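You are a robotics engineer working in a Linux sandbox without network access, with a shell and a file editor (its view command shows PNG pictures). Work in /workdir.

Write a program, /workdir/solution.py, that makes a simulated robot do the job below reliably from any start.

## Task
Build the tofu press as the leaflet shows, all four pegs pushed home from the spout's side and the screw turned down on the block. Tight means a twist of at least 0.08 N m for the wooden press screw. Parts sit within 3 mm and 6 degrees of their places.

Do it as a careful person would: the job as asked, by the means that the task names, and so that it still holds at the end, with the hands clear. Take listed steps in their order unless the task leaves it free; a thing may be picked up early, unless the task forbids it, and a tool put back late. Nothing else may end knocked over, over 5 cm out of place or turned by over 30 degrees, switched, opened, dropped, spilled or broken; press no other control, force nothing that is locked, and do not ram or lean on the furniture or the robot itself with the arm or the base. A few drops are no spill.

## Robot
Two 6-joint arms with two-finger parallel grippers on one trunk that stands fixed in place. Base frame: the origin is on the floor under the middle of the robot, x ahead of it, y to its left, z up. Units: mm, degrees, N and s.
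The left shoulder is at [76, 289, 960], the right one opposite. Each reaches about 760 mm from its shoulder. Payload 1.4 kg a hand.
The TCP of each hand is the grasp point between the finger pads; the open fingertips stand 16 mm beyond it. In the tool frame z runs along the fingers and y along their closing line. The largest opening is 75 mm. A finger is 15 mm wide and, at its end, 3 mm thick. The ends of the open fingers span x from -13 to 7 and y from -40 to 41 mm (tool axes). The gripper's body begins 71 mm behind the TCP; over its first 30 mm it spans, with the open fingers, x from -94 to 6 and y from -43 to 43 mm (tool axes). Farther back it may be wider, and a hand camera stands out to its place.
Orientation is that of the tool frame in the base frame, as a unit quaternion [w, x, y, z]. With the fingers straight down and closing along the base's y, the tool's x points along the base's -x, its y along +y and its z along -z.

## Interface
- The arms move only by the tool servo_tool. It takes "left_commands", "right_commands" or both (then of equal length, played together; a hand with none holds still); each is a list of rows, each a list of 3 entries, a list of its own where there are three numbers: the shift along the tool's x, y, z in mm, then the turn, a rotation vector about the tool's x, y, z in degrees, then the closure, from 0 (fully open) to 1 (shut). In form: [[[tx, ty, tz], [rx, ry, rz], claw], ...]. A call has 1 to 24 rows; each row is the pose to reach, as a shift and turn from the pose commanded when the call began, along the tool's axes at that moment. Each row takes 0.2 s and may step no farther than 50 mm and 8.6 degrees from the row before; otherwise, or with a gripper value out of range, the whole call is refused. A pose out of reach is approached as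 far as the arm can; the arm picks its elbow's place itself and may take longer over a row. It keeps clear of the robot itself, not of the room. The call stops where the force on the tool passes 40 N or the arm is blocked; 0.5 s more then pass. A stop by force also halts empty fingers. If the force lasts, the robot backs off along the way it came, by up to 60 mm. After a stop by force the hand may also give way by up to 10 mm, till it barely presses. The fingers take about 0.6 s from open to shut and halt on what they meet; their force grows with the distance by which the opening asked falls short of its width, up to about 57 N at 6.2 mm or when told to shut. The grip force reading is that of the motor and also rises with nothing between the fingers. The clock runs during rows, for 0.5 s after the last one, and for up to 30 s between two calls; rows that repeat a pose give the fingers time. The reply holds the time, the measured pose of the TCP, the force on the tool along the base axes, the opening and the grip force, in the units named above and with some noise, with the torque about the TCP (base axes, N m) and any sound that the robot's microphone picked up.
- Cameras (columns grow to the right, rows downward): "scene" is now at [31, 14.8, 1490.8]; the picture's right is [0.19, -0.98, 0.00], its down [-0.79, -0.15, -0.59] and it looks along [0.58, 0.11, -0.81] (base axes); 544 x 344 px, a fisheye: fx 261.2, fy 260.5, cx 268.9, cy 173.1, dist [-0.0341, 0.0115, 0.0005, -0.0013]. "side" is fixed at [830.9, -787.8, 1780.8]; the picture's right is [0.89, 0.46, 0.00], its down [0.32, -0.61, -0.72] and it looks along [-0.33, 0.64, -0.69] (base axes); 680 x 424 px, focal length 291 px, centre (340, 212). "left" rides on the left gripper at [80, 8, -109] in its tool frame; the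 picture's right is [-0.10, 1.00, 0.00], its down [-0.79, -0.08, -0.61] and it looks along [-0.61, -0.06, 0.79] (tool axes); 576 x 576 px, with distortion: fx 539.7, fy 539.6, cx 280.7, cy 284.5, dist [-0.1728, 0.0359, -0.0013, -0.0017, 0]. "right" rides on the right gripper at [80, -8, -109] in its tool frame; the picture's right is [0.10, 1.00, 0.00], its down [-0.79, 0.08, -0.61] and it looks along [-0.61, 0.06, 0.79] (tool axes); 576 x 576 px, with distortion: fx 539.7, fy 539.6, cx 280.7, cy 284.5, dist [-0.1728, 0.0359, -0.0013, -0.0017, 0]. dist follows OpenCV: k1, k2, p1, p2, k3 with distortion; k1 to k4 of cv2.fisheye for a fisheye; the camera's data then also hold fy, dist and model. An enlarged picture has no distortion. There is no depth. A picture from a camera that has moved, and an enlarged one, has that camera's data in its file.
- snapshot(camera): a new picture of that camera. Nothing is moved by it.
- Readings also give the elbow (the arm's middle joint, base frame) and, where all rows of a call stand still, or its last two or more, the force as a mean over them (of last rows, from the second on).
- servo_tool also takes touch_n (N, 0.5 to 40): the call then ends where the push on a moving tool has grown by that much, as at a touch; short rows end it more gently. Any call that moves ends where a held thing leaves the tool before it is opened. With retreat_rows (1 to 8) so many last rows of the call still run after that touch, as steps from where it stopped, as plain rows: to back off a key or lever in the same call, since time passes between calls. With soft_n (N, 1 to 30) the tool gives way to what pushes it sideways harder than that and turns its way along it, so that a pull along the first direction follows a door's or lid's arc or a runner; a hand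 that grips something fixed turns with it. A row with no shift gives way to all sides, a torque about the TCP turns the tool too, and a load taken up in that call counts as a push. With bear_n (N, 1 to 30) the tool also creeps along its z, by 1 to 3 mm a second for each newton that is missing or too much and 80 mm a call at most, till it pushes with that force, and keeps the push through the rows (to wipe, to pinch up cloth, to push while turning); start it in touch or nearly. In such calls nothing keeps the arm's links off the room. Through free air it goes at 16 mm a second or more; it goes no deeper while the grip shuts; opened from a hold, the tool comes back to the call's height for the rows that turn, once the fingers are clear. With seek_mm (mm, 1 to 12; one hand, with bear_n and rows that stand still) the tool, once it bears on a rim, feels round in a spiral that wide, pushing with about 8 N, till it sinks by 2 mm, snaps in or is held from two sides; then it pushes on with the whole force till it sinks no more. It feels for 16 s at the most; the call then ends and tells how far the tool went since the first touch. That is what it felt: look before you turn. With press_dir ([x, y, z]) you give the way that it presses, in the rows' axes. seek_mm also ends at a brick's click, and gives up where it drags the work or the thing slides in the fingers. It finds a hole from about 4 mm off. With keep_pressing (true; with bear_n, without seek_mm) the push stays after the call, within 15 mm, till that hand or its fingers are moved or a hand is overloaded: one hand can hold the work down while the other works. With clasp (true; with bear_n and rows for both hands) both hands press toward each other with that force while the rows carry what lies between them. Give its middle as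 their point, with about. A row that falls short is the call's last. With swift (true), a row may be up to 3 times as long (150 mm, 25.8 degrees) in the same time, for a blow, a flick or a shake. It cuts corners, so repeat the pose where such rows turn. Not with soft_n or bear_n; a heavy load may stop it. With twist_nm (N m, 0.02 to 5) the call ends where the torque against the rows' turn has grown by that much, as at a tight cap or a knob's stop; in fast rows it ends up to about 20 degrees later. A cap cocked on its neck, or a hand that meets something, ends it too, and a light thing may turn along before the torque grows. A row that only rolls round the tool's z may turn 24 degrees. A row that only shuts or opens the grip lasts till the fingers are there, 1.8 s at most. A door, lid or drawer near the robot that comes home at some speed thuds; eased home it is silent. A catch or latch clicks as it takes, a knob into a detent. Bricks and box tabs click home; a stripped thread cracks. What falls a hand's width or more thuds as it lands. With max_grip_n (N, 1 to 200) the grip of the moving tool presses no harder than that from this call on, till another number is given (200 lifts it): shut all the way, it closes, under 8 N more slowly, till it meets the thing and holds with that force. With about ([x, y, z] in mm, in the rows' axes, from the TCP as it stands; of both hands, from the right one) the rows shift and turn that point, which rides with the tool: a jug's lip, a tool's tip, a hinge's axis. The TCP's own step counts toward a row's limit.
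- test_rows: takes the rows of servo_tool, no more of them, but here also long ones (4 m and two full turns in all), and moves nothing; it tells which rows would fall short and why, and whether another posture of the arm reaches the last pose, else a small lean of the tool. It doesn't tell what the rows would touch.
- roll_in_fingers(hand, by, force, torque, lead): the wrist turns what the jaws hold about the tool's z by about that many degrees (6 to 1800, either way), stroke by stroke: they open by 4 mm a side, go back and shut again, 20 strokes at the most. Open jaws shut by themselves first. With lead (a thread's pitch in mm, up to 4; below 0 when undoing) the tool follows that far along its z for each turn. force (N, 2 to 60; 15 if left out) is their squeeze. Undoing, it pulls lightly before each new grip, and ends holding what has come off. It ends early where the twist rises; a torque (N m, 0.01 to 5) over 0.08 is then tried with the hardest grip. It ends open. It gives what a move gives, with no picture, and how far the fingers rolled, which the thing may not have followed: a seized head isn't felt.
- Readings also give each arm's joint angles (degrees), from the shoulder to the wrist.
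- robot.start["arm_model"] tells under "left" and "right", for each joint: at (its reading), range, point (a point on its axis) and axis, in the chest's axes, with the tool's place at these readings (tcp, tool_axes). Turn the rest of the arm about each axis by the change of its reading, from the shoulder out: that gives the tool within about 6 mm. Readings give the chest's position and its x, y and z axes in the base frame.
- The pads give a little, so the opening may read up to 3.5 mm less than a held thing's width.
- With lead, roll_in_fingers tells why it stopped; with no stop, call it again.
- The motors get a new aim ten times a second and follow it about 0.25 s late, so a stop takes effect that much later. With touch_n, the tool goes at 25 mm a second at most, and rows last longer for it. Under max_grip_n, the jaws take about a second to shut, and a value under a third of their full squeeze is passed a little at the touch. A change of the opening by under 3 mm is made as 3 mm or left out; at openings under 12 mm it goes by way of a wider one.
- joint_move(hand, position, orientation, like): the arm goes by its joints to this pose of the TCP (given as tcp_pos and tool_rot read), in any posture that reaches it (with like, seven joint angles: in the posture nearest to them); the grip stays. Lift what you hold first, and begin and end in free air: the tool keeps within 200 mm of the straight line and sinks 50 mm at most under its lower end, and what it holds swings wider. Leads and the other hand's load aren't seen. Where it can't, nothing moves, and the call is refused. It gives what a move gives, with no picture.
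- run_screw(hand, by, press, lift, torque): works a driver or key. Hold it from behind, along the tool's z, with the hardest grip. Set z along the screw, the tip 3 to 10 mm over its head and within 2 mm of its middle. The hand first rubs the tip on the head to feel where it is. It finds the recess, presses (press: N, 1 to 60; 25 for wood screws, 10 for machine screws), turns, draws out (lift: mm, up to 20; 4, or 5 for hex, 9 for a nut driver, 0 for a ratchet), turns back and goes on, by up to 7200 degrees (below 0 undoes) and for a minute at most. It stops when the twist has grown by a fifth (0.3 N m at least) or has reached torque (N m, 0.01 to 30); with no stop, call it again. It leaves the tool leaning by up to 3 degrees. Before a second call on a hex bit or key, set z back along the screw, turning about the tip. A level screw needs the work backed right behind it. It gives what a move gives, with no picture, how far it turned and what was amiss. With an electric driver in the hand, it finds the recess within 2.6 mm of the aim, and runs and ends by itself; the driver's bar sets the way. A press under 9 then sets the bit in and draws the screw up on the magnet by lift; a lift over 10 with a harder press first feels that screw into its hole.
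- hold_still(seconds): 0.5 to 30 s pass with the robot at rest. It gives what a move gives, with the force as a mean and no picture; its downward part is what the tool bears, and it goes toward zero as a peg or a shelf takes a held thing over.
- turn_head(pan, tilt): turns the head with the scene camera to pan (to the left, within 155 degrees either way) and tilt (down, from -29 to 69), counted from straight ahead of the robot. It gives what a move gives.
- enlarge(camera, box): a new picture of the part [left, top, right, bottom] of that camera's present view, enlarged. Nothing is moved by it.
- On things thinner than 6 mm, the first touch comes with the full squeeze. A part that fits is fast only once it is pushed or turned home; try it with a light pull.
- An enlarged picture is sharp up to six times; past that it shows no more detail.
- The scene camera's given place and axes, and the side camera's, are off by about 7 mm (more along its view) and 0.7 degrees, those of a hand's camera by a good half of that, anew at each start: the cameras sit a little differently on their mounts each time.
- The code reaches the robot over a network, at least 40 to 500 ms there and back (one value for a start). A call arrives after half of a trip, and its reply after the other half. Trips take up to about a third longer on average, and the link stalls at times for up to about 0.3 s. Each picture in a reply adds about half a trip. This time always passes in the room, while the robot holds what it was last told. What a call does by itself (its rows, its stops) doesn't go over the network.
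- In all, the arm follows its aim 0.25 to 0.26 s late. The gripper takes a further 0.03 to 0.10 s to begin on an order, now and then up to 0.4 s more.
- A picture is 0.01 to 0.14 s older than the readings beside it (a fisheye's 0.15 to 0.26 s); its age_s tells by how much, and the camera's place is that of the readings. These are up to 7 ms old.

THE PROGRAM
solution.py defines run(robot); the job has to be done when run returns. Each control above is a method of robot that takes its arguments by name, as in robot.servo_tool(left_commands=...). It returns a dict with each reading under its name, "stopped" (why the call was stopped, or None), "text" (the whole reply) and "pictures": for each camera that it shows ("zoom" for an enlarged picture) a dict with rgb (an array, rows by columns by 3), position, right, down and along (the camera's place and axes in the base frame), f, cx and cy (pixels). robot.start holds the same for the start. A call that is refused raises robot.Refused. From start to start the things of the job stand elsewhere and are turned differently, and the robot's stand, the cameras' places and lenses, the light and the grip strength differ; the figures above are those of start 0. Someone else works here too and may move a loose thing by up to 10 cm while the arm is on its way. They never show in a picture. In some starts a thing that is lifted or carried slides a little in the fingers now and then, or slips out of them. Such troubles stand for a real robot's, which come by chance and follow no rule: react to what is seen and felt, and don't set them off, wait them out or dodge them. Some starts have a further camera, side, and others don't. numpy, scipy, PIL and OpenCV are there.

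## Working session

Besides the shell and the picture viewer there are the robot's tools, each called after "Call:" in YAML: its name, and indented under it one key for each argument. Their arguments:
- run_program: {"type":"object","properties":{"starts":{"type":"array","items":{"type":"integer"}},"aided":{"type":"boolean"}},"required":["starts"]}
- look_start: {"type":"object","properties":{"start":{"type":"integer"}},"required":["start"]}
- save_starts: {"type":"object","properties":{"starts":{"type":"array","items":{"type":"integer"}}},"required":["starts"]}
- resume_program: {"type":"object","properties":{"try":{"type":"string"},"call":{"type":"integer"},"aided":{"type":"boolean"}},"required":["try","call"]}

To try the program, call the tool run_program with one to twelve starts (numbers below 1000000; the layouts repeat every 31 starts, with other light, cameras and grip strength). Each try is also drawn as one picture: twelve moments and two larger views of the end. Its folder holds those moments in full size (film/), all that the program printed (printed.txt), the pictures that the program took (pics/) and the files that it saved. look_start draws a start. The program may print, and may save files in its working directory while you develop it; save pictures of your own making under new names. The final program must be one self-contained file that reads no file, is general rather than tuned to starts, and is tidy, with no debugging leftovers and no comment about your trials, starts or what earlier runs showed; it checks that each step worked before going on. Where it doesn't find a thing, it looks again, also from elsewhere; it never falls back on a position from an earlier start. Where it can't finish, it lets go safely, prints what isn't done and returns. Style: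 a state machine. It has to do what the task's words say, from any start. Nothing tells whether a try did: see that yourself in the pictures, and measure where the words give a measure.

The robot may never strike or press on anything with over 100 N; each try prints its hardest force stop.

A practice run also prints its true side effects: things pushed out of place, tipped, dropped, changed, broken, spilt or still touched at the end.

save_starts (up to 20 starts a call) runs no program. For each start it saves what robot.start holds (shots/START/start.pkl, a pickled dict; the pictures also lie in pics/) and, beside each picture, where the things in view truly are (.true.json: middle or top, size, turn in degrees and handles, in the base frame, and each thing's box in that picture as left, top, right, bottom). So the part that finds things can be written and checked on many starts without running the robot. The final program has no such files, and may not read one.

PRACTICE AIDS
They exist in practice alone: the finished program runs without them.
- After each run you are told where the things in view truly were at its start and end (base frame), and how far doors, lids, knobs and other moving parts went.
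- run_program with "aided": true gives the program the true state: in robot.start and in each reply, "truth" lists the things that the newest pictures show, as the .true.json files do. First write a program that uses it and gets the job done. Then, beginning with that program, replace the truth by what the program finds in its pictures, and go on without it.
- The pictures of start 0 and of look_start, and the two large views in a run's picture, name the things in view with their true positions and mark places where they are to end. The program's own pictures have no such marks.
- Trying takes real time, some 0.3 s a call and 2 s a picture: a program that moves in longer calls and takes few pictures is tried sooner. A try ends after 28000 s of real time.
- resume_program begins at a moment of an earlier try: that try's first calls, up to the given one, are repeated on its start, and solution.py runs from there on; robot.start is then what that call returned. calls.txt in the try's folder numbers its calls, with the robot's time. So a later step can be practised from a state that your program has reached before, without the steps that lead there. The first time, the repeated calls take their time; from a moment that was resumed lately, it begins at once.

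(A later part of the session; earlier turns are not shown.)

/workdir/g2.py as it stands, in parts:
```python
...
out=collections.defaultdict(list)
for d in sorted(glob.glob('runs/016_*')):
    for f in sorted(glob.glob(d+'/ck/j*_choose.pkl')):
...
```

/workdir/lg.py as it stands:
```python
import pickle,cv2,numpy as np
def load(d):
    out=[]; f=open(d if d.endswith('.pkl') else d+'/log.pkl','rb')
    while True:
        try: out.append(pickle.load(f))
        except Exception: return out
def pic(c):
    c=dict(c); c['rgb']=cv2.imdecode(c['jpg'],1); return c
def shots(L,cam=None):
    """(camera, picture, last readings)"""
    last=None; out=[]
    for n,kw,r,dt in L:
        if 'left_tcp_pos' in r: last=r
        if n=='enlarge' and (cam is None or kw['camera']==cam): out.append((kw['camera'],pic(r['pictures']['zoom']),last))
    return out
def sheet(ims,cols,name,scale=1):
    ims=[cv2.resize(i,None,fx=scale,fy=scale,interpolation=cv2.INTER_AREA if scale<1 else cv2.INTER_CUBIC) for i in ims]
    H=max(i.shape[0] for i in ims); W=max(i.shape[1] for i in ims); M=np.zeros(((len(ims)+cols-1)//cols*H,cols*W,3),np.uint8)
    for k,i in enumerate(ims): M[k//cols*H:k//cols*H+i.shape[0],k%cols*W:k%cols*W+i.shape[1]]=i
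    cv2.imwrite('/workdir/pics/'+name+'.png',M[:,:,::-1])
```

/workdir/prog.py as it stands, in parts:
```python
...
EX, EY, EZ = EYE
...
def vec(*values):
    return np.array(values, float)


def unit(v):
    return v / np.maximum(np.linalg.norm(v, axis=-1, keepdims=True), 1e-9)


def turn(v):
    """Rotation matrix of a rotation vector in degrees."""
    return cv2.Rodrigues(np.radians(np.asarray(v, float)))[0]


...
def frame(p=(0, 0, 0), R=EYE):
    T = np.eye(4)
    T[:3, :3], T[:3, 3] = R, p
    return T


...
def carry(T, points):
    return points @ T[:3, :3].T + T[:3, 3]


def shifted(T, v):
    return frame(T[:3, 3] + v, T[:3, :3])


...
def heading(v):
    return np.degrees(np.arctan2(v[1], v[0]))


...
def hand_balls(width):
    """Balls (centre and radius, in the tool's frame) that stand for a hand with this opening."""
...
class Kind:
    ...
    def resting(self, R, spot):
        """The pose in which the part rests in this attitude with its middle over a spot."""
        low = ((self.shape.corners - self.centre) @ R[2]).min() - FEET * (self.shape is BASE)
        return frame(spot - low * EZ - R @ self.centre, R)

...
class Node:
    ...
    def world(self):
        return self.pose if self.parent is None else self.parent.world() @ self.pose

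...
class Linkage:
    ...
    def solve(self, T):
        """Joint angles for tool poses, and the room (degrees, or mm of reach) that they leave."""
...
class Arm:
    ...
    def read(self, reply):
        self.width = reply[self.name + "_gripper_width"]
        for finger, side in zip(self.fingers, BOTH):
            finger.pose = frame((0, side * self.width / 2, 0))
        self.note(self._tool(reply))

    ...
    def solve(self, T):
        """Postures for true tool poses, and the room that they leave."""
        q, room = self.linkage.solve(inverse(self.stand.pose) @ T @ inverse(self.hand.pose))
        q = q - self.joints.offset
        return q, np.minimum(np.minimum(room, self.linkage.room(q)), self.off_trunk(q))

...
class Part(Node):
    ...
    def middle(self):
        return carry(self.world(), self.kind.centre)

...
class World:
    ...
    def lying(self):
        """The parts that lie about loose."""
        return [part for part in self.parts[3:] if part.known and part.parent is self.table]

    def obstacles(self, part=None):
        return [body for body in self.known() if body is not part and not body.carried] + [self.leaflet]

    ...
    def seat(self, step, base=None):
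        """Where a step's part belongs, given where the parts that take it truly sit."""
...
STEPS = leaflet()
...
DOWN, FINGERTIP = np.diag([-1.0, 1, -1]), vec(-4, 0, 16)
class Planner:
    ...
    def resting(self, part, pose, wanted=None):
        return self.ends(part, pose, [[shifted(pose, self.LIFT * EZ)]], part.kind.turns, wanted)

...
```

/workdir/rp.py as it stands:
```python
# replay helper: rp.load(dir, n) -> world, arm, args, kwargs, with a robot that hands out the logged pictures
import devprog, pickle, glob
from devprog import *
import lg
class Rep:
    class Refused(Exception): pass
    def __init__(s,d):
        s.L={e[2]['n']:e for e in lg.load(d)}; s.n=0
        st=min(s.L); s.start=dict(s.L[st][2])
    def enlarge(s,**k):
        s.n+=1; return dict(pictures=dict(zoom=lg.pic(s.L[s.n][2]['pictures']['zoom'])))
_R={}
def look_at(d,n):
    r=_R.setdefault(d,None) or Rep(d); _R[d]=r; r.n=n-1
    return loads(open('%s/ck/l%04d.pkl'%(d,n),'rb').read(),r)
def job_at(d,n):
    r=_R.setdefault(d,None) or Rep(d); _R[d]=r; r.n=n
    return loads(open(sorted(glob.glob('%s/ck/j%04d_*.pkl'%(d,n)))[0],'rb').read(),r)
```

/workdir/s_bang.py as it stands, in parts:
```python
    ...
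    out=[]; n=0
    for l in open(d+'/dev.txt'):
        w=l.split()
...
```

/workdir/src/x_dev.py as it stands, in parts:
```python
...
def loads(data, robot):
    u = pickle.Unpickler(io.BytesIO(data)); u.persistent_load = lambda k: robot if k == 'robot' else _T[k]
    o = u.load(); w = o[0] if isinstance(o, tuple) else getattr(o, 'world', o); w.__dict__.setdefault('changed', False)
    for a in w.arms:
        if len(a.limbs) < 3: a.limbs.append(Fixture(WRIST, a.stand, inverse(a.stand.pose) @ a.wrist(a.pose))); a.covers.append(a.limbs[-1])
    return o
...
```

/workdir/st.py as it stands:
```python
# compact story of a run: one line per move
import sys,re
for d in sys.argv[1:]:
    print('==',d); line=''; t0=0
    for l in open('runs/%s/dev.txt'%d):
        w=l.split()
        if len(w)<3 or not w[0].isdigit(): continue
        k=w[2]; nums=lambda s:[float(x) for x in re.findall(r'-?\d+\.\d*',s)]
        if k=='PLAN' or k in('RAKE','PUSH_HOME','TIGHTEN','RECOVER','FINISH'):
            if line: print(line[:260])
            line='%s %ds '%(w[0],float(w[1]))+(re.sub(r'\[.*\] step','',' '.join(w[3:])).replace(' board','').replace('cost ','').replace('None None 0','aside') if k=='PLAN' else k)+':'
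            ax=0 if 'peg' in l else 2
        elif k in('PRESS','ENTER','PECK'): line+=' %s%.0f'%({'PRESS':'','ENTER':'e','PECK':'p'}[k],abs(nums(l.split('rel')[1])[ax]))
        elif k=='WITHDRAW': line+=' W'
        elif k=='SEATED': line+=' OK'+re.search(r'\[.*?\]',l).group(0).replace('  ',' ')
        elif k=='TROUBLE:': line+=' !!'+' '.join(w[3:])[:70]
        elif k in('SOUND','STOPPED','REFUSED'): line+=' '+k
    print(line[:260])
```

View /workdir/pics/m.png

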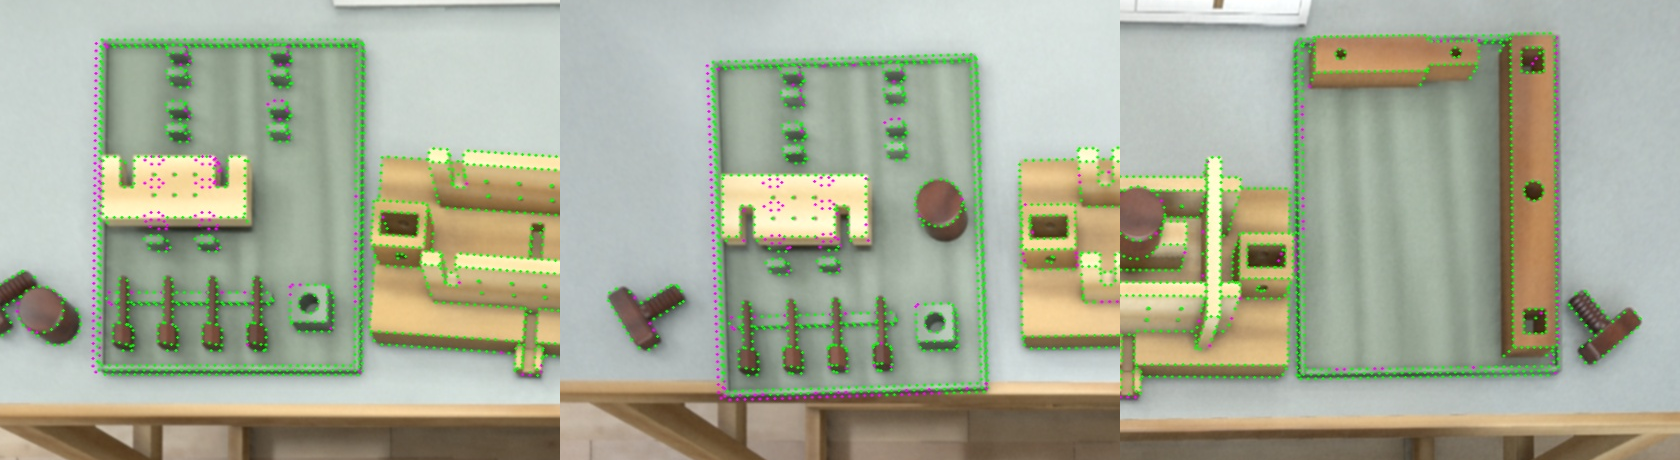

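```bash
cd /workdir; cat > h2.py <<'E'
from rp import *
import sys
job=job_at('runs/'+sys.argv[1],int(sys.argv[2])); world=job.world; self=job.planner
part=max([p for p in world.lying() if p.name==sys.argv[3]],key=lambda p:p.middle[0]); T=part.world(); print(part.middle, np.isfinite(self.resting(part,T).costs).any())
for arm, axis, tilt in itertools.product(world.arms[1:], [a for a in range(3) if abs(T[2, a]) < 0.5], (25, 35, 45, 50,55,60,65,70)):
    toward = unit((arm.root - part.middle) * (1, 1, 0))
    inward = unit(T[:3, axis] * (1, 1, 0)) * np.sign(T[:3, axis] @ toward)
    if inward@toward<.5: continue
    offsets = carry(T, part.shape.corners) - part.middle
    edge = part.middle + inward * (offsets @ inward).min() + offsets[:, 2].max() * EZ
    R = turn(heading(-inward) * EZ) @ turn(-tilt * EY) @ DOWN
    pose = frame(edge - 5 * inward - R @ vec(7, 0, 16 - 11 / np.cos(np.radians(tilt))), R)
    q,room = arm.solve(np.array([pose, shifted(pose, 40 * EZ), shifted(pose, 60 * inward)]))
    free = self.free(arm, pose[None], hand_balls(self.RAKE), world.obstacles(part))[0]
    print(tilt,pose[:3,3],room,'%.1f'%free,q[0])
E
python h2.py 020_start79 310 upright; python - <<'E'
import pickle,glob,json
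xs=[]
for f in sorted(glob.glob('shots/*/pics/*scene*.true.json')):
    t=json.load(open(f)); t=t if isinstance(t,list) else t.get('things',t)
    xs.append((f.split('/')[1],max((x['centre'][0],x['centre'][1]) for x in t if 'upright' in x['name']),max((x['centre'][0],x['centre'][1]) for x in t if 'long' in x['name'])))
print(' '.join('%s:u%d,%d l%d,%d'%(a,*b,*c) for a,b,c in xs))
E
```

```text
[ 675.6 -303.2  756.2] False
25 [ 702.3 -303.1  772.7] [-35.9 -41.   23.8] -15.8 [-1.4 85.2 13.3 55.8 89.7 -1.2]
35 [ 701.9 -303.1  772.4] [ 5.7  1.4 57.9] -15.8 [-1.4 78.1 30.3 35.9 89.5 -1.1]
45 [ 702.2 -303.1  771.5] [43.3 40.5 65.1] -3.2 [-1.5 65.7 60.6  8.  89.3 -1. ]
50 [ 703.  -303.1  770.9] [54.5 54.4 66.1] 3.2 [-1.5 63.2 69.  -3.  89.2 -0.9]
55 [ 704.2 -303.1  770.2] [55.7 60.8 62.9] -9.1 [ -1.5  62.1  75.5 -13.2  89.2  -0.9]
60 [ 706.3 -303.1  769.3] [55.7 61.3 53.3] -22.7 [ -1.6  62.   80.2 -23.   89.1  -0.8]
65 [ 709.6 -303.1  768.3] [54.8 60.7 44.1] -30.8 [ -1.6  63.   83.4 -32.1  89.1  -0.7]
70 [ 715.2 -303.1  767.3] [47.6 52.1 35.6] -42.4 [ -1.6  65.   84.7 -40.4  89.   -0.6]
0:u641,-378 l665,234 1:u605,-328 l613,288 10:u604,-327 l620,275 11:u597,-365 l620,225 12:u608,-293 l620,325 13:u662,-322 l670,275 14:u609,-319 l610,273 15:u670,-267 l670,325 16:u601,-338 l620,275 17:u670,-317 l656,281 18:u611,-438 l612,186 19:u612,-327 l608,279 2:u599,-372 l620,225 3:u653,-286 l670,325 4:u656,-289 l661,338 5:u608,-376 l610,221 6:u560,-415 l570,175 7:u617,-285 l620,325 8:u656,-243 l663,373 9:u659,-326 l657,273
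```

```bash
cd /workdir; for d in runs/017_* runs/020_*; do python st.py $(basename $d) | grep " end " | grep -v aside | cut -d' ' -f3- | sed "s/^/$(basename $d | cut -c10-) /" | cut -c1-170; done
```

```text
33 end left 4.5 w12  2 (1, 1) 0: e54 54 31 29 28 19 15 1 OK[-0.4 0.3 0.5]
33 end left 0.2 w12  3 (1, 1) 0: e54 43 24 1 OK[-0.4 -0.1 0.7]
36 end left 3.1 w12  2 (1, 1) 0: e56 42 28 28 28 27 27 27 27 27 28 28 28 27 28 28 W e56 44 27 27 28 28 28 27 27 27 28 28 28 28 28 28 W e62 55 39 27 27 27 27 28 28 28 28 2
36 end left 2.9 w12  2 (1, 1) 0: e52 42 31 32 31 32 31 31 30 30 20 7 1 OK[ 0.1 -0.2 0.7]
36 end left 0.2 w12  3 (1, 1) 0: e54 42 22 3 0 OK[-0.6 0.1 0.6]
38 end left 0.2 w12  2 (1, 1) 0: e54 45 25 7 1 OK[ 0.8 -0.4 0.5]
38 end left 0.2 w12  3 (1, 1) 0: e52 39 30 30 20 8 1 OK[-0.4 -0.9 0.6]
39 end left 0.2 w12  2 (1, 1) 0: e57 46 27 22 1 OK[-0.4 1.  0.4]
39 end left 0.2 w12  3 (1, -1) 0: e53 43 23 4 0 OK[0.1 1. 0.5]
42 end left 2.7 w12  2 (1, 1) 0: e55 41 20 1 OK[-0.7 0.7 0.4]
42 end left 0.2 w12  3 (1, 1) 0: e54 44 31 30 29 29 22 17 0 OK[-0.4 0.9 0.9]
44 end left 1.2 w12  2 (1, 1) 0: e55 49 29 29 W e60 52 32 25 8 1 5 W e57 56 32 28 28 30 30 30 29 24 13 0 2 3 2 1 6 1 3 4 3 3 2 W e60 57 36 37 28 28 28 27 27 27 27 29 29 3
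44 end left 0.3 w12  2 (1, 1) 0: e55 48 29 29 30 28 24 16 1 W e52 46 29 30 W e54 44 25 4 0 2 4 4 4 2 W e55 42 24 4 2 W !!the end board does not go in
44 end left 2.8 w12  2 (1, 1) 0: e51 38 20 0 W e58 50 30 25 7 0 W e58 56 33 30 29 30 29 29 28 28 28 28 28 30 28 28 W e57 51 30 26 28 28 28 29 30 28 29 29 29 29 29 28 W !!
44 end left 2.8 w12  2 (1, 1) 0: e60 50 29 18 0 W e58 49 30 30 30 29 22 14 0 OK[-0.6 0.  0.4]
44 end left 0.2 w12  3 (1, 1) 0: e55 41 29 29 30 20 12 1 OK[-0.1 0.7 0.6]
46 end left 0.2 w12  2 (1, 1) 0: e56 46 29 28 31 30 30 30 30 19 9 0 OK[-0.1 -0.2 0.8]
46 end left 0.2 w12  3 (1, -1) 0: e53 45 30 30 30 21 11 1 OK[0.3 0.4 0.7]
47 end left 1.3 w12  2 (1, 1) 0: e56 49 29 22 3 1 W e56 49 33 31 W e56 48 32 31 31 31 30 30 31 31 30 30 30 31 30 30 W e58 50 34 27 30 30 29 28 30 28 29 29 28 28 28 28 W !
47 end left 0.2 w12  2 (1, 1) 0: e54 43 20 0 OK[-0.2 -0.6 0.6]
47 end left 0.2 w12  3 (1, 1) 0: e56 45 24 6 0 OK[-0.3 -0.5 0.5]
48 end left 2.4 w12  2 (1, 1) 0: e56 52 31 28 26 28 27 21 8 1 OK[0.4 0.6 0.6]
48 end left 0.2 w12  3 (1, 1) 0: e54 40 21 1 0 OK[-1.1 0.4 0.5]
49 end right 1.9 w12  2 (1, -1) 0: e51 40 28 22 2 1 OK[-0.3 0.2 0.3]
49 end left 0.2 w12  3 (1, 1) 0: e55 45 24 3 0 OK[-0.2 -0.  0.6]
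50 end left 1.8 w12  2 (1, 1) 0: e54 45 25 3 1 OK[-0.4 0.3 0.3]
50 end left 0.2 w12  3 (1, 1) 0: e54 43 24 4 0 OK[-0.4 0.5 0.4]
62 end left 3.0 w12  2 (1, 1) 0: e57 46 27 25 2 0 OK[0. 0.9 0.3]
62 end left 1.4 w12  3 (1, 1) 0: e55 45 30 31 22 11 0 OK[0.1 0.5 0.5]
63 end left 2.4 w12  2 (1, 1) 0: e54 44 30 30 29 21 8 1 OK[0.1 0.3 0.4]
63 end left 0.2 w12  3 (1, 1) 0: e56 46 35 34 35 34 W !!the end board does not go in
63 end left 0.2 w12  3 (1, -1) 0: e52 41 21 0 OK[-0.2 1.1 0.3]
66 end left 0.2 w12  2 (1, 1) 0: e53 41 24 3 1 OK[-0.5 1.1 0.4]
66 end left 0.2 w12  3 (1, 1) 0: !!TEST DROP end board [554. 376.1 821.5] !!test drop
66 RECOVER: !!the end board is out of reach
66 RECOVER: !!the end board is out of reach
66 RECOVER: !!the end board is out of reach
66 RECOVER: !!the end board is out of reach
66 RECOVER: !!the end board is out of reach
66 RECOVER: !!the end board is out of reach
68 end right 2.0 w12  2 (1, 1) 0: e54 44 29 30 31 31 26 26 26 26 26 26 25 26 26 26 27 26 26 26 W e55 43 27 27 26 27 26 27 27 26 27 27 27 27 27 27 W e55 42 27 28 28 28 28 
68 end right 0.2 w12  2 (1, -1) 0: e53 43 24 1 OK[ 0. -0.9 0.5]
68 end left 0.2 w12  3 (1, 1) 0: e54 45 27 21 0 OK[ 0.3 -1.1 0.7]
71 end left 3.0 w12  2 (1, 1) 0: e56 52 31 28 26 26 28 27 26 28 W !!the end board does not go in
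71 end left 0.8 w12  2 (1, 1) 0: e55 46 29 28 23 12 0 OK[-0.1 -0.  0.5]
71 end left 1.6 w12  3 (1, 1) 0: !!TEST DROP end board [566.1 313.7 821.3] !!test drop
71 RAKE: !!the end board is out of reach
71 RECOVER: !!the end board is out of reach
71 RECOVER: !!the end board is out of reach
71 RECOVER: !!the end board is out of reach
71 RECOVER: !!the end board is out of reach
72 end left 3.0 w12  2 (1, 1) 0: e52 39 27 28 27 25 26 20 6 2 1 OK[-0.4 -0.1 0.5]
72 end left 0.2 w12  3 (1, 1) 0: e54 41 22 2 0 OK[0.1 0. 0.5]
73 end left 4.1 w12  2 (1, 1) 0: e54 49 30 30 20 9 1 OK[-0.4 0.3 0.2]
73 end left 0.2 w12  3 (1, 1) 0: e56 45 28 23 3 1 OK[-0.1 0.3 0.6]
74 end left 0.2 w12  2 (1, 1) 0: e53 38 20 1 OK[0. 0.4 0.7]
74 end left 0.2 w12  3 (1, 1) 0: e52 42 23 3 0 OK[0.2 0.6 0.6]
76 end left 1.1 w12  2 (1, 1) 0: e56 39 30 29 23 10 0 OK[-0.4 0.4 0.7]
76 end left 0.2 w12  3 (1, 1) 0: e54 44 25 5 0 OK[-0.5 0.5 0.5]
78 end left 1.3 w12  2 (1, 1) 0: e56 45 28 29 20 9 0 OK[-1.  0.3 0.5]
78 end left 0.2 w12  3 (1, 1) 0: e58 48 29 21 3 0 OK[-0.5 0.  0.5]
79 end left 1.3 w12  2 (1, 1) 0: e54 43 21 1 OK[-0.1 -0.1 0.4]
79 end left 0.2 w12  3 (1, 1) 0: e60 51 33 29 29 20 12 0 OK[ 0.2 -0.4 0.9]
80 end right 1.9 w12  2 (1, -1) 0: e54 42 26 26 28 28 28 28 28 28 28 28 28 28 28 29 W e55 45 28 27 28 29 28 29 28 29 28 29 28 29 27 29 W e55 44 28 27 28 28 28 28 28 28 28
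80 end right 0.2 w12  2 (1, -1) 0: e53 42 24 4 1 OK[0.3 0.3 0.8]
80 end left 0.2 w12  3 (1, 1) 0: e56 47 30 32 30 25 12 0 2 OK[-0.3 -0.1 0.9]
```

```bash
cd /workdir; cat > h3.py <<'E'
from rp import *
import glob,re,os
for d in sorted(glob.glob('runs/017_*')+glob.glob('runs/020_*')+glob.glob('runs/016_*')):
    L=open(d+'/dev.txt').read().split('\n')
    for i,l in enumerate(L):
        if 'PLAN end board' in l and 'step None' not in l:
            n=int(l.split()[0]); k=0; res='?'
            for m in L[i+1:]:
                if ' PRESS ' in m: k+=1
                if 'SEATED' in m: res='ok'; break
                if 'TROUBLE' in m: res='FAIL' if 'go in' in m else 'other'; break
                if 'CHOOSE' in m: res='re'; break
            if res in('other','re'): continue
            job=loads(open(d+'/ck/j%04d_fetch.pkl'%n,'rb').read(),None); m=job.move; T=m.end@m.grip; S=job.world.seat(job.step)@T
            print('%s %s %2d step%d %s c%.1f at'%(d[-2:],res.ljust(4),k,STEPS.index(job.step),m.arm.name[0],m.cost),T[:3,3].round(),'z',(T[:3,2]*10).round(),'x',(T[:3,0]*10).round(),m.arm.solve(S)[0].round())
E
python h3.py | sort -k3 -n | cut -c1-150
```

```text
33 ok    3 step3 l c0.2 at [ 0.  0. 46.] z [ 3. -0. -9.] x [-9.  0. -3.] [ 39.  57.  57.  53. 103.  40.]
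38 ok    3 step3 l c0.2 at [ 0.  0. 46.] z [  2.  -0. -10.] x [-10.   0.  -2.] [26. 48. 74. 47. 95. 31.]
39 ok    3 step3 l c0.2 at [ 0.  0. 46.] z [ 3. -0. -9.] x [-9.  0. -3.] [21. 40. 89. 33. 95. 21.]
40 ok    3 step2 l c4.5 at [13.  0. 50.] z [ 8.  0. -6.] x [-6.  0. -8.] [ 51.  67.  47.  33. 128.  38.]
42 ok    3 step2 l c2.7 at [18.  0. 46.] z [ 8.  0. -6.] x [-6.  0. -8.] [ 54.  62.  55.  26. 129.  46.]
47 ok    3 step2 l c0.2 at [ 0.  0. 46.] z [ 6.  0. -8.] x [-8.  0. -6.] [ 52.  60.  56.  36. 118.  47.]
63 ok    3 step3 l c0.2 at [ 0.  0. 46.] z [ 6. -0. -8.] x [-8.  0. -6.] [ 43.  37.  99.  12. 115.  35.]
68 ok    3 step2 r c0.2 at [ 0.  0. 46.] z [  2.  -0. -10.] x [-10.   0.  -2.] [11. 45. 80. 47. 92. 12.]
74 ok    3 step2 l c0.2 at [ 0.  0. 46.] z [ 5. -0. -9.] x [-9.  0. -5.] [ 43.  52.  69.  37. 105.  35.]
79 ok    3 step2 l c1.3 at [ 0.  0. 46.] z [ 6. -0. -8.] x [-8.  0. -6.] [ 53.  61.  54.  36. 120.  44.]
35 ok    4 step3 l c0.2 at [ 0.  0. 46.] z [  2.  -0. -10.] x [-10.   0.  -2.] [25. 45. 77. 44. 92. 24.]
36 ok    4 step3 l c0.2 at [ 0.  0. 46.] z [ 3. -0. -9.] x [-9.  0. -3.] [ 40.  56.  58.  48. 103.  36.]
36 ok    4 step3 l c0.2 at [ 0.  0. 46.] z [ 5. -0. -9.] x [-9.  0. -5.] [ 41.  50.  72.  33. 110.  35.]
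37 ok    4 step2 r c0.2 at [ 0.  0. 46.] z [  2.  -0. -10.] x [-10.   0.  -2.] [11. 44. 81. 47. 92. 12.]
37 ok    4 step3 l c0.2 at [ 0.  0. 46.] z [ 6. -0. -8.] x [-8.  0. -6.] [ 45.  53.  70.  28. 115.  42.]
38 ok    4 step2 l c0.2 at [ 0.  0. 46.] z [ 5. -0. -9.] x [-9.  0. -5.] [ 44.  54.  64.  37. 112.  46.]
39 ok    4 step2 l c0.2 at [ 0.  0. 46.] z [ 3. -0. -9.] x [-9.  0. -3.] [37. 56. 59. 49. 99. 36.]
39 ok    4 step2 l c0.2 at [ 0.  0. 46.] z [ 3. -0. -9.] x [-9.  0. -3.] [38. 56. 60. 49. 99. 35.]
39 ok    4 step3 l c0.2 at [ 0.  0. 46.] z [ 3. -0. -9.] x [-9.  0. -3.] [22. 40. 89. 33. 95. 20.]
40 ok    4 step3 l c1.5 at [ 0.  0. 46.] z [ 3. -0. -9.] x [-9.  0. -3.] [ 35.  55.  62.  50. 102.  32.]
43 ok    4 step2 l c0.2 at [ 0.  0. 46.] z [ 5. -0. -9.] x [-9.  0. -5.] [ 42.  55.  64.  41. 106.  38.]
43 ok    4 step3 l c0.2 at [ 0.  0. 46.] z [  2.  -0. -10.] x [-10.   0.  -2.] [24. 52. 67. 55. 91. 23.]
45 ok    4 step3 l c0.2 at [ 0.  0. 46.] z [ 3. -0. -9.] x [-9.  0. -3.] [ 35.  51.  69.  43. 100.  31.]
47 ok    4 step3 l c0.2 at [ 0.  0. 46.] z [  2.  -0. -10.] x [-10.   0.  -2.] [34. 54. 61. 54. 93. 35.]
48 ok    4 step3 l c0.2 at [ 0.  0. 46.] z [ 3. -0. -9.] x [-9.  0. -3.] [ 35.  49.  71.  41. 101.  34.]
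49 ok    4 step3 l c0.2 at [ 0.  0. 46.] z [ 5. -0. -9.] x [-9.  0. -5.] [ 45.  56.  61.  40. 109.  43.]
50 ok    4 step2 l c1.8 at [ 0.  0. 46.] z [ 6.  0. -8.] x [-8.  0. -6.] [ 52.  64.  48.  40. 118.  41.]
50 ok    4 step3 l c0.2 at [ 0.  0. 46.] z [ 3. -0. -9.] x [-9.  0. -3.] [36. 50. 70. 44. 99. 31.]
66 ok    4 step2 l c0.2 at [ 0.  0. 46.] z [ 3. -0. -9.] x [-9.  0. -3.] [ 41.  53.  63.  44. 100.  38.]
68 ok    4 step3 l c0.2 at [ 0.  0. 46.] z [ 6. -0. -8.] x [-8.  0. -6.] [ 45.  53.  70.  27. 115.  42.]
72 ok    4 step3 l c0.2 at [ 0.  0. 46.] z [ 3. -0. -9.] x [-9.  0. -3.] [35. 54. 64. 49. 99. 36.]
74 ok    4 step3 l c0.2 at [ 0.  0. 46.] z [  2.  -0. -10.] x [-10.   0.  -2.] [25. 51. 69. 53. 91. 21.]
76 ok    4 step3 l c0.2 at [ 0.  0. 46.] z [ 3. -0. -9.] x [-9.  0. -3.] [ 36.  51.  69.  43. 100.  30.]
80 ok    4 step2 r c0.2 at [ 0.  0. 46.] z [ 6.  0. -8.] x [-8.  0. -6.] [ 14.  19. 130. -11.  97.  16.]
35 ok    5 step2 l c0.2 at [ 0.  0. 46.] z [ 3. -0. -9.] x [-9.  0. -3.] [ 41.  55.  60.  45. 100.  39.]
36 ok    5 step2 l c3.4 at [ 8.  0. 52.] z [ 9.  0. -5.] x [-5.  0. -9.] [ 57.  66.  53.  17. 137.  36.]
49 ok    5 step2 r c1.9 at [-5.  0. 50.] z [ 8. -0. -6.] x [-6.  0. -8.] [ 15.  19. 138. -28.  98.  14.]
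62 ok    5 step2 l c3.0 at [ 0.  0. 46.] z [ 8. -0. -6.] x [-6.  0. -8.] [ 56.  65.  52.  30. 129.  45.]
63 FAIL  5 step3 l c0.2 at [ 0.  0. 46.] z [  2.  -0. -10.] x [-10.   0.  -2.] [36. 56. 58. 56. 95. 34.]
73 ok    5 step3 l c0.2 at [ 0.  0. 46.] z [ 3. -0. -9.] x [-9.  0. -3.] [ 41.  52.  65.  44. 102.  40.]
78 ok    5 step3 l c0.2 at [ 0.  0. 46.] z [  2.  -0. -10.] x [-10.   0.  -2.] [34. 57. 57. 56. 93. 34.]
t3 ok    5 step3 l c3.2 at [18.  0. 46.] z [ 5.  0. -9.] x [-9.  0. -5.] [ 27.  43.  86.  27. 101.  19.]
38 ok    6 step3 l c0.2 at [ 0.  0. 46.] z [  2.  -0. -10.] x [-10.   0.  -2.] [26. 48. 73. 48. 96. 33.]
62 ok    6 step3 l c1.4 at [ 0.  0. 46.] z [ 3. -0. -9.] x [-9.  0. -3.] [ 38.  55.  61.  49. 102.  38.]
71 ok    6 step2 l c0.8 at [18.  0. 46.] z [ 8.  0. -6.] x [-6.  0. -8.] [ 53.  62.  56.  29. 129.  40.]
73 ok    6 step2 l c4.1 at [ 0.  0. 46.] z [ 8. -0. -6.] x [-6.  0. -8.] [ 58.  66.  47.  31. 130.  48.]
76 ok    6 step2 l c1.1 at [ 0.  0. 46.] z [ 6. -0. -8.] x [-8.  0. -6.] [ 52.  64.  49.  38. 119.  40.]
78 ok    6 step2 l c1.3 at [ 0.  0. 46.] z [ 6. -0. -8.] x [-8.  0. -6.] [ 52.  62.  53.  36. 118.  45.]
33 ok    7 step2 l c4.5 at [ 0.  0. 46.] z [ 8. -0. -6.] x [-6.  0. -8.] [ 56.  68.  45.  36. 130.  47.]
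44 ok    7 step3 l c0.2 at [ 0.  0. 46.] z [  2.  -0. -10.] x [-10.   0.  -2.] [35. 56. 57. 55. 94. 29.]
46 ok    7 step3 l c0.2 at [ 0.  0. 46.] z [ 3. -0. -9.] x [-9.  0. -3.] [32. 40. 88. 32. 98. 30.]
63 ok    7 step2 l c2.4 at [ 0.  0. 46.] z [ 6. -0. -8.] x [-8.  0. -6.] [ 54.  63.  50.  40. 120.  46.]
79 ok    7 step3 l c0.2 at [ 0.  0. 46.] z [  2.  -0. -10.] x [-10.   0.  -2.] [35. 56. 59. 55. 95. 33.]
32 ok    8 step3 l c0.2 at [ 0.  0. 46.] z [ 3. -0. -9.] x [-9.  0. -3.] [ 35.  51.  68.  44. 101.  36.]
38 ok    8 step2 l c0.2 at [ 0.  0. 46.] z [ 5. -0. -9.] x [-9.  0. -5.] [ 44.  52.  67.  35. 111.  45.]
42 ok    8 step3 l c0.2 at [ 0.  0. 46.] z [  2.  -0. -10.] x [-10.   0.  -2.] [36. 56. 57. 55. 96. 39.]
45 ok    8 step2 l c1.6 at [18.  0. 46.] z [ 8.  0. -6.] x [-6.  0. -8.] [ 51.  61.  58.  23. 126.  37.]
80 ok    8 step3 l c0.2 at [ 0.  0. 46.] z [ 5. -0. -9.] x [-9.  0. -5.] [ 46.  55.  63.  39. 108.  42.]
t3 ok    8 step2 l c0.2 at [ 0.  0. 46.] z [ 5. -0. -9.] x [-9.  0. -5.] [ 42.  59.  56.  45. 108.  33.]
48 ok    9 step2 l c2.4 at [ 0.  0. 46.] z [ 6. -0. -8.] x [-8.  0. -6.] [ 51.  64.  48.  38. 120.  44.]
71 FAIL  9 step2 l c3.0 at [ 0.  0. 46.] z [ 6. -0. -8.] x [-8.  0. -6.] [ 52.  66.  45.  46. 121.  44.]
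72 ok   10 step2 l c3.0 at [18.  0. 46.] z [ 8.  0. -6.] x [-6.  0. -8.] [ 52.  66.  51.  31. 125.  42.]
46 ok   11 step2 l c0.2 at [ 0.  0. 46.] z [ 5. -0. -9.] x [-9.  0. -5.] [ 47.  54.  64.  37. 109.  44.]
36 ok   12 step2 l c2.9 at [ 0.  0. 46.] z [ 8.  0. -6.] x [-6.  0. -8.] [ 57.  68.  43.  34. 130.  43.]
41 ok   12 step3 l c0.2 at [ 0.  0. 46.] z [ 3. -0. -9.] x [-9.  0. -3.] [ 35.  54.  64.  49. 100.  38.]
44 ok   12 step2 l c2.8 at [ 0.  0. 46.] z [ 6.  0. -8.] x [-8.  0. -6.] [ 54.  61.  53.  35. 119.  40.]
41 ok   16 step2 l c4.1 at [18.  0. 46.] z [ 8.  0. -6.] x [-6.  0. -8.] [ 51.  68.  46.  34. 126.  43.]
44 FAIL 24 step2 l c0.3 at [ 0.  0. 46.] z [ 6.  0. -8.] x [-8.  0. -6.] [ 53.  61.  53.  35. 119.  40.]
32 ok   25 step2 l c6.2 at [-25.   0.  54.] z [ 6. -0. -8.] x [-8.  0. -6.] [ 53.  65.  44.  45. 122.  48.]
44 FAIL 38 step2 l c2.8 at [ 0.  0. 46.] z [ 6. -0. -8.] x [-8.  0. -6.] [ 54.  61.  54.  34. 119.  40.]
47 FAIL 38 step2 l c1.3 at [ 0.  0. 46.] z [ 6. -0. -8.] x [-8.  0. -6.] [ 52.  60.  57.  35. 118.  46.]
33 FAIL 39 step2 l c3.1 at [13.  0. 49.] z [ 9.  0. -5.] x [-5.  0. -9.] [ 56.  67.  55.  15. 134.  36.]
44 FAIL 56 step2 l c1.2 at [ 0.  0. 46.] z [ 6. -0. -8.] x [-8.  0. -6.] [ 53.  61.  54.  34. 119.  40.]
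37 FAIL 60 step2 r c2.1 at [10.  0. 53.] z [ 8.  0. -6.] x [-6.  0. -8.] [ 15.  24. 129. -20. 101.  11.]
80 FAIL 60 step2 r c1.9 at [-5.  0. 50.] z [ 8. -0. -6.] x [-6.  0. -8.] [ 15.  17. 141. -29. 100.  15.]
36 FAIL 61 step2 l c3.1 at [ 0.  0. 46.] z [ 8. -0. -6.] x [-6.  0. -8.] [ 57.  69.  42.  35. 131.  43.]
68 FAIL 64 step2 r c2.0 at [-5.  0. 50.] z [ 8. -0. -6.] x [-6.  0. -8.] [ 15.  24. 132. -22. 102.  11.]
```

```bash
cd /workdir; cat > h4.py <<'E'
import sys,lg,re,numpy as np
for d in sys.argv[1:]:
    L={r['n']:r for _,kw,r,_ in lg.load('runs/'+d)}; T=open('runs/'+d+'/dev.txt').read().split('\n'); on=False; k=0; print(d)
    for l in T:
        if 'PLAN' in l: on='PLAN end board' in l and 'step None' not in l; 
        if 'PLAN' in l and on: print(l[:80]); k=0
        if on and 'OBSERVE' in l:
            n=int(l.split()[0]); t=L[n].get('truth') or []
            lo=[x for x in t if 'long' in x['name'] and abs(x['centre'][2]-795)<4]; e=[x for x in t if 'end' in x['name']]
            if len(lo)==2 and e:
                c=np.mean([x['centre'] for x in lo],0); e=min(e,key=lambda x:abs(x['centre'][2]-828)); a=np.radians(lo[0]['yaw']%180-90); v=np.array(e['centre'])-c
                if 15<e['centre'][2]-799<40 and k<4:
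                    k+=1; print('  ',n,'true x %.1f left %d tilt %d long tilts'%(v[0]*np.cos(a)+v[1]*np.sin(a),e['centre'][2]-799,e['tilt']),[x['tilt'] for x in lo],l[l.index('rel'):l.index('tips')])
E
python h4.py 020_start68 020_start80 017_start36 020_start71 020_start63 016_start37 017_start47 020_start72 2>&1 | cut -c1-130
```

```text
020_start68
  70  115.3 PLAN end board right cost 2.0 w12 [404.  220.  794.6] [ 0.   0.8 -0.
   98 true x 6.0 left 33 tilt 3 long tilts [7, 0] rel [ 3.7  0.4 30.6] [ 0.1 -1.3  0.2] 
   104 true x 4.0 left 28 tilt 2 long tilts [14, 2] rel [ 2.1  0.3 25.7] [ 0.2 -0.7  0.3] 
   112 true x 2.5 left 28 tilt 2 long tilts [14, 0] rel [ 2.  -0.2 25.4] [ 0.4 -1.   0.3] 
   120 true x 3.0 left 28 tilt 2 long tilts [14, 1] rel [ 2.1 -0.4 25.8] [ 0.1 -0.9  0.3] 
 238  376.4 PLAN end board right cost 0.2 w12 [ 347.  -615.7  782.4] [ 0.2  0.  
 262  411.2 PLAN end board left cost 0.2 w12 [459.  224.5 789.3] [-0.  -0.6 -0.8
020_start80
 130  225.3 PLAN end board right cost 1.9 w12 [451.5 212.5 797.4] [-0.   0.8 -0.
   160 true x -2.2 left 27 tilt 1 long tilts [5, 13] rel [ 4.8 -0.  27.8] [-0. -1. -0.] 
   168 true x -2.7 left 29 tilt 0 long tilts [0, 14] rel [ 1.3  1.  29.8] [-0.2 -0.4  0.5] 
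   176 true x -2.7 left 29 tilt 1 long tilts [1, 14] rel [ 1.2  1.5 30.1] [ 0.1  0.3 -0.1] 
   187 true x -3.2 left 28 tilt 0 long tilts [2, 14] rel [ 1.4  0.5 28.7] [-0.3 -0.7  0.3] 
 324  532.1 PLAN end board right cost 0.2 w12 [ 491.7 -663.8  786.4] [ 0.6 -0.  
 353  574.0 PLAN end board left cost 0.2 w12 [505.7 219.5 793.4] [ 0.  -0.5 -0.9
   374 true x 5.0 left 30 tilt 1 long tilts [0, 0] rel [ 1.2  0.1 31.5] [-0.1  0.1 -0. ] 
017_start36
 154  290.9 PLAN end board left cost 3.1 w12 [404.2 415.8 786.1] [ 0.8 -0.  -0.6
   176 true x 2.0 left 28 tilt 1 long tilts [14, 0] rel [ 4.3  0.2 28.6] [ 0.  -0.7  0.5] 
   184 true x -0.5 left 29 tilt 1 long tilts [15, 0] rel [ 2.3 -0.  28.5] [-0.2 -0.5  0.2] 
   192 true x -3.5 left 29 tilt 1 long tilts [15, 0] rel [-1.1  0.2 29.3] [ 0.1 -0.3 -0.1] 
   203 true x -1.0 left 29 tilt 1 long tilts [14, 0] rel [ 1.4  0.9 28.5] [-0.1 -0.1  0.3] 
 320  576.1 PLAN end board left cost 2.9 w12 [394.3 428.7 786.7] [ 0.8  0.  -0.6
   347 true x 4.0 left 31 tilt 2 long tilts [1, 0] rel [ 2.2  0.2 34.1] [-0.2 -0.1  0.6] 
   353 true x 4.0 left 29 tilt 0 long tilts [0, 1] rel [ 4.3 -0.1 31.2] [-0.3 -1.2  0.4] 
 364  647.1 PLAN end board left cost 0.2 w12 [498.  260.9 793.8] [-0.  -0.3 -0.9
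020_start71
 113  193.7 PLAN end board left cost 3.0 w12 [508.9 313.9 792.1] [ 0.   0.6 -0.8
   136 true x -1.7 left 28 tilt 0 long tilts [3, 13] rel [ 1.1 -0.4 28.1] [-0.2 -0.6  0.3] 
   144 true x -3.8 left 28 tilt 1 long tilts [0, 14] rel [-0.4 -0.8 29.2] [-0.4 -0.5 -0. ] 
 189  312.6 PLAN end board left cost 0.8 w12 [518.5 479.  785.2] [ 0.7 -0.4 -0.6
   211 true x -0.3 left 29 tilt 0 long tilts [0, 0] rel [-0.3 -1.  29.8] [-0.3 -0.3 -0.1] 
 220  360.4 PLAN end board left cost 1.6 w12 [563.8 295.9 792.3] [ 0.   0.2 -1. 
020_start63
 156  278.5 PLAN end board left cost 2.4 w12 [454.6 328.4 793.7] [-0.   0.6 -0.8
   178 true x 1.0 left 30 tilt 1 long tilts [0, 0] rel [ 0.6 -2.3 30.7] [-0.4 -0.5  0.3] 
 188  326.1 PLAN end board left cost 0.2 w12 [503.4 330.6 794.1] [ 0.2 -0.2 -1. 
   209 true x 4.7 left 33 tilt 4 long tilts [0, 2] rel [-0.1 -0.8 34.9] [-0.8  0.5 -0. ] 
   213 true x 2.5 left 32 tilt 4 long tilts [0, 3] rel [-3.1 -1.5 34.6] [-0.4  1.3 -0.3] 
 231  391.4 PLAN end board left cost 0.2 w12 [424.1 509.7 786.8] [-0.   0.6 -0.8
016_start37
  70  121.7 PLAN end board right cost 2.1 w12 [409.1 228.3 799.6] [ 0.   0.8 -0.
   97 true x 0.0 left 30 tilt 1 long tilts [8, 14] rel [ 5.4  0.4 30.1] [ 0.3 -1.4  0.2] 
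   105 true x -1.0 left 30 tilt 1 long tilts [14, 14] rel [ 4.4  0.  30.4] [ 0.4 -1.3  0.4] 
   113 true x -2.0 left 30 tilt 1 long tilts [14, 14] rel [ 3.7 -0.1 30.3] [ 0.7 -1.  -0.2] 
   124 true x 0.0 left 29 tilt 1 long tilts [14, 14] rel [ 6.   0.4 29.8] [ 0.1 -1.1 -0.2] 
 257  426.7 PLAN end board right cost 0.2 w12 [ 322.2 -648.2  784.3] [ 0.2 -0.  
 285  465.6 PLAN end board left cost 0.2 w12 [464.1 217.6 791.4] [-0.  -0.6 -0.8
017_start47
 109  205.3 PLAN end board left cost 1.3 w12 [469.1 315.2 794.3] [ 0.   0.6 -0.8
   144 true x 3.5 left 28 tilt 1 long tilts [0, 13] rel [ 7.2 -0.5 31.2] [-0.8 -0.7  0.3] 
   154 true x -0.5 left 29 tilt 1 long tilts [1, 15] rel [ 4.  -0.5 31.2] [-0.6 -0.5  0.3] 
   162 true x -2.0 left 29 tilt 1 long tilts [2, 15] rel [ 1.4 -1.2 30.4] [-0.8 -0.5  0.5] 
   170 true x -0.5 left 29 tilt 0 long tilts [0, 14] rel [ 2.  -0.8 29.8] [-0.3 -0.  -0.3] 
 239  428.1 PLAN end board left cost 0.2 w12 [394.7 476.5 786.6] [ 0.6  0.3 -0.8
 265  474.7 PLAN end board left cost 0.2 w12 [523.3 315.1 793.8] [-0.  -0.2 -1. 
020_start72
 105  171.0 PLAN end board left cost 3.0 w12 [453.8 344.1 792. ] [-0.   0.8 -0.6
   130 true x 2.0 left 27 tilt 2 long tilts [1, 3] rel [ 1.6  0.  28.4] [-0.2  0.6 -0. ] 
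   135 true x 3.5 left 26 tilt 3 long tilts [0, 6] rel [ 4.1 -0.1 26.6] [-0.5  0.8  0.6] 
 147  225.9 PLAN end board left cost 0.2 w12 [508.7 326.6 792.1] [ 0.  -0.3 -0.9
```

```bash
cd /workdir; for d in 020_start68 020_start80 017_start36 020_start71 016_start37 017_start47 020_start74; do echo $d; grep -A40 -m1 "PLAN end board.*step 2" runs/$d/dev.txt >/dev/null; awk '/PLAN end board.*step 2/{on=1} on&&/ALIGN|ENTER|PRESS|OBSERVE/{k++; if(k>3&&k<10) print}' runs/$d/dev.txt | sed 's/tips.*//' | cut -c14-; done
```

```text
020_start68
 PRESS rel [-1.1 -0.3 43.7] [-0.1  0.4 -0.1] 
 PRESS rel [ 1.8 -0.4 29. ] [-0.1 -0.5 -0.2] 
 PRESS rel [ 3.9 -0.3 29.9] [ 0.1 -1.3 -0.1] 
 OBSERVE rel [ 3.7  0.4 30.6] [ 0.1 -1.3  0.2] 
 PRESS rel [ 5.4 -0.1 30.7] [ 0.3 -1.1 -0.3] 
 PRESS rel [ 6.5  1.9 30.9] [-0.2 -1.2  0.5] 
020_start80
 PRESS rel [-2.6  0.4 41.8] [-0.1  0.4  0.2] 
 PRESS rel [ 2.3 -2.1 26.5] [ 0.1 -0.7 -0.6] 
 PRESS rel [ 2.8  1.  26.5] [-0.2 -0.5  0.1] 
 OBSERVE rel [ 4.8 -0.  27.8] [-0. -1. -0.] 
 PRESS rel [ 1.5 -0.9 27.8] [ 0.2 -0.4 -0.2] 
 PRESS rel [ 2.2  0.1 27.7] [-0.2 -0.8 -0.1] 
017_start36
 PRESS rel [-0.5  0.6 41.8] [ 0.3  0.1 -0. ] 
 PRESS rel [ 5.8 -0.2 27.5] [-0.6 -1.6  0.7] 
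 PRESS rel [ 2.9 -0.5 27.5] [-0.1 -0.8  0.4] 
 OBSERVE rel [ 4.3  0.2 28.6] [ 0.  -0.7  0.5] 
 PRESS rel [-0.2 -0.5 28. ] [-0.2 -0.5  0.1] 
 PRESS rel [ 4.1  1.5 27.2] [-0.1 -0.7 -0. ] 
020_start71
 PRESS rel [ 0.1 -2.2 51.8] [-0.5 -0.3 -0. ] 
 OBSERVE rel [ 1.5 -0.1 51.6] [-0.3 -0.3  0.5] 
 PRESS rel [-5.9  0.6 30.6] [ 1.   1.3 -0.2] 
 PRESS rel [ 3.6  0.7 27.9] [ 0.  -0.5  0.2] 
 OBSERVE rel [ 1.1 -0.4 28.1] [-0.2 -0.6  0.3] 
 PRESS rel [ 3.5  0.4 26.3] [-0.2 -0.6 -0.1] 
016_start37
 PRESS rel [ 0.3 -0.4 44.1] [-0.1 -0.1  0.1] 
 PRESS rel [ 1.8  0.7 28.8] [ 0.1 -0.6 -0.1] 
 PRESS rel [ 5.6 -0.9 29.1] [ 0.2 -1.5 -0.1] 
 OBSERVE rel [ 5.4  0.4 30.1] [ 0.3 -1.4  0.2] 
 PRESS rel [ 5.8  1.3 29.5] [ 0.2 -1.4 -0.4] 
 PRESS rel [ 8.  -0.4 29. ] [ 0.3 -1.3  0.1] 
017_start47
 PRESS rel [-0.8 -0.8 48.7] [-0.2 -0.2 -0.2] 
 PRESS rel [ 0.6  1.8 28.8] [0.  0.1 0.4] 
 PRESS rel [-2.1  0.1 21.5] [ 0.3  0.3 -0.1] 
 PRESS rel [-0.1  2.6  3.1] [0.4 0.3 0.1] 
 PRESS rel [-0.9  0.1 -1.3] [ 0.1 -0.1 -0.1] 
 OBSERVE rel [ 8.1 -0.5 -0.4] [-0.  -4.4 -0.5] 
020_start74
 PRESS rel [-0.8  3.7 38.2] [ 0.5  0.2 -0. ] 
 PRESS rel [-2.7 -0.3 20. ] [ 0.1  0.4 -0.3] 
 PRESS rel [0.2 1.9 0.8] [0.2 0.3 0.4] 
 OBSERVE rel [-0.6  0.4  1.2] [0.2 0.5 0.2] 
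 OBSERVE rel [ 1.1 -4.5 67.8] [-12.3  -0.7  -0.1] 
 ALIGN rel [ 1.  -4.1 65.5] [-12.1  -0.3  -0.2] 
```

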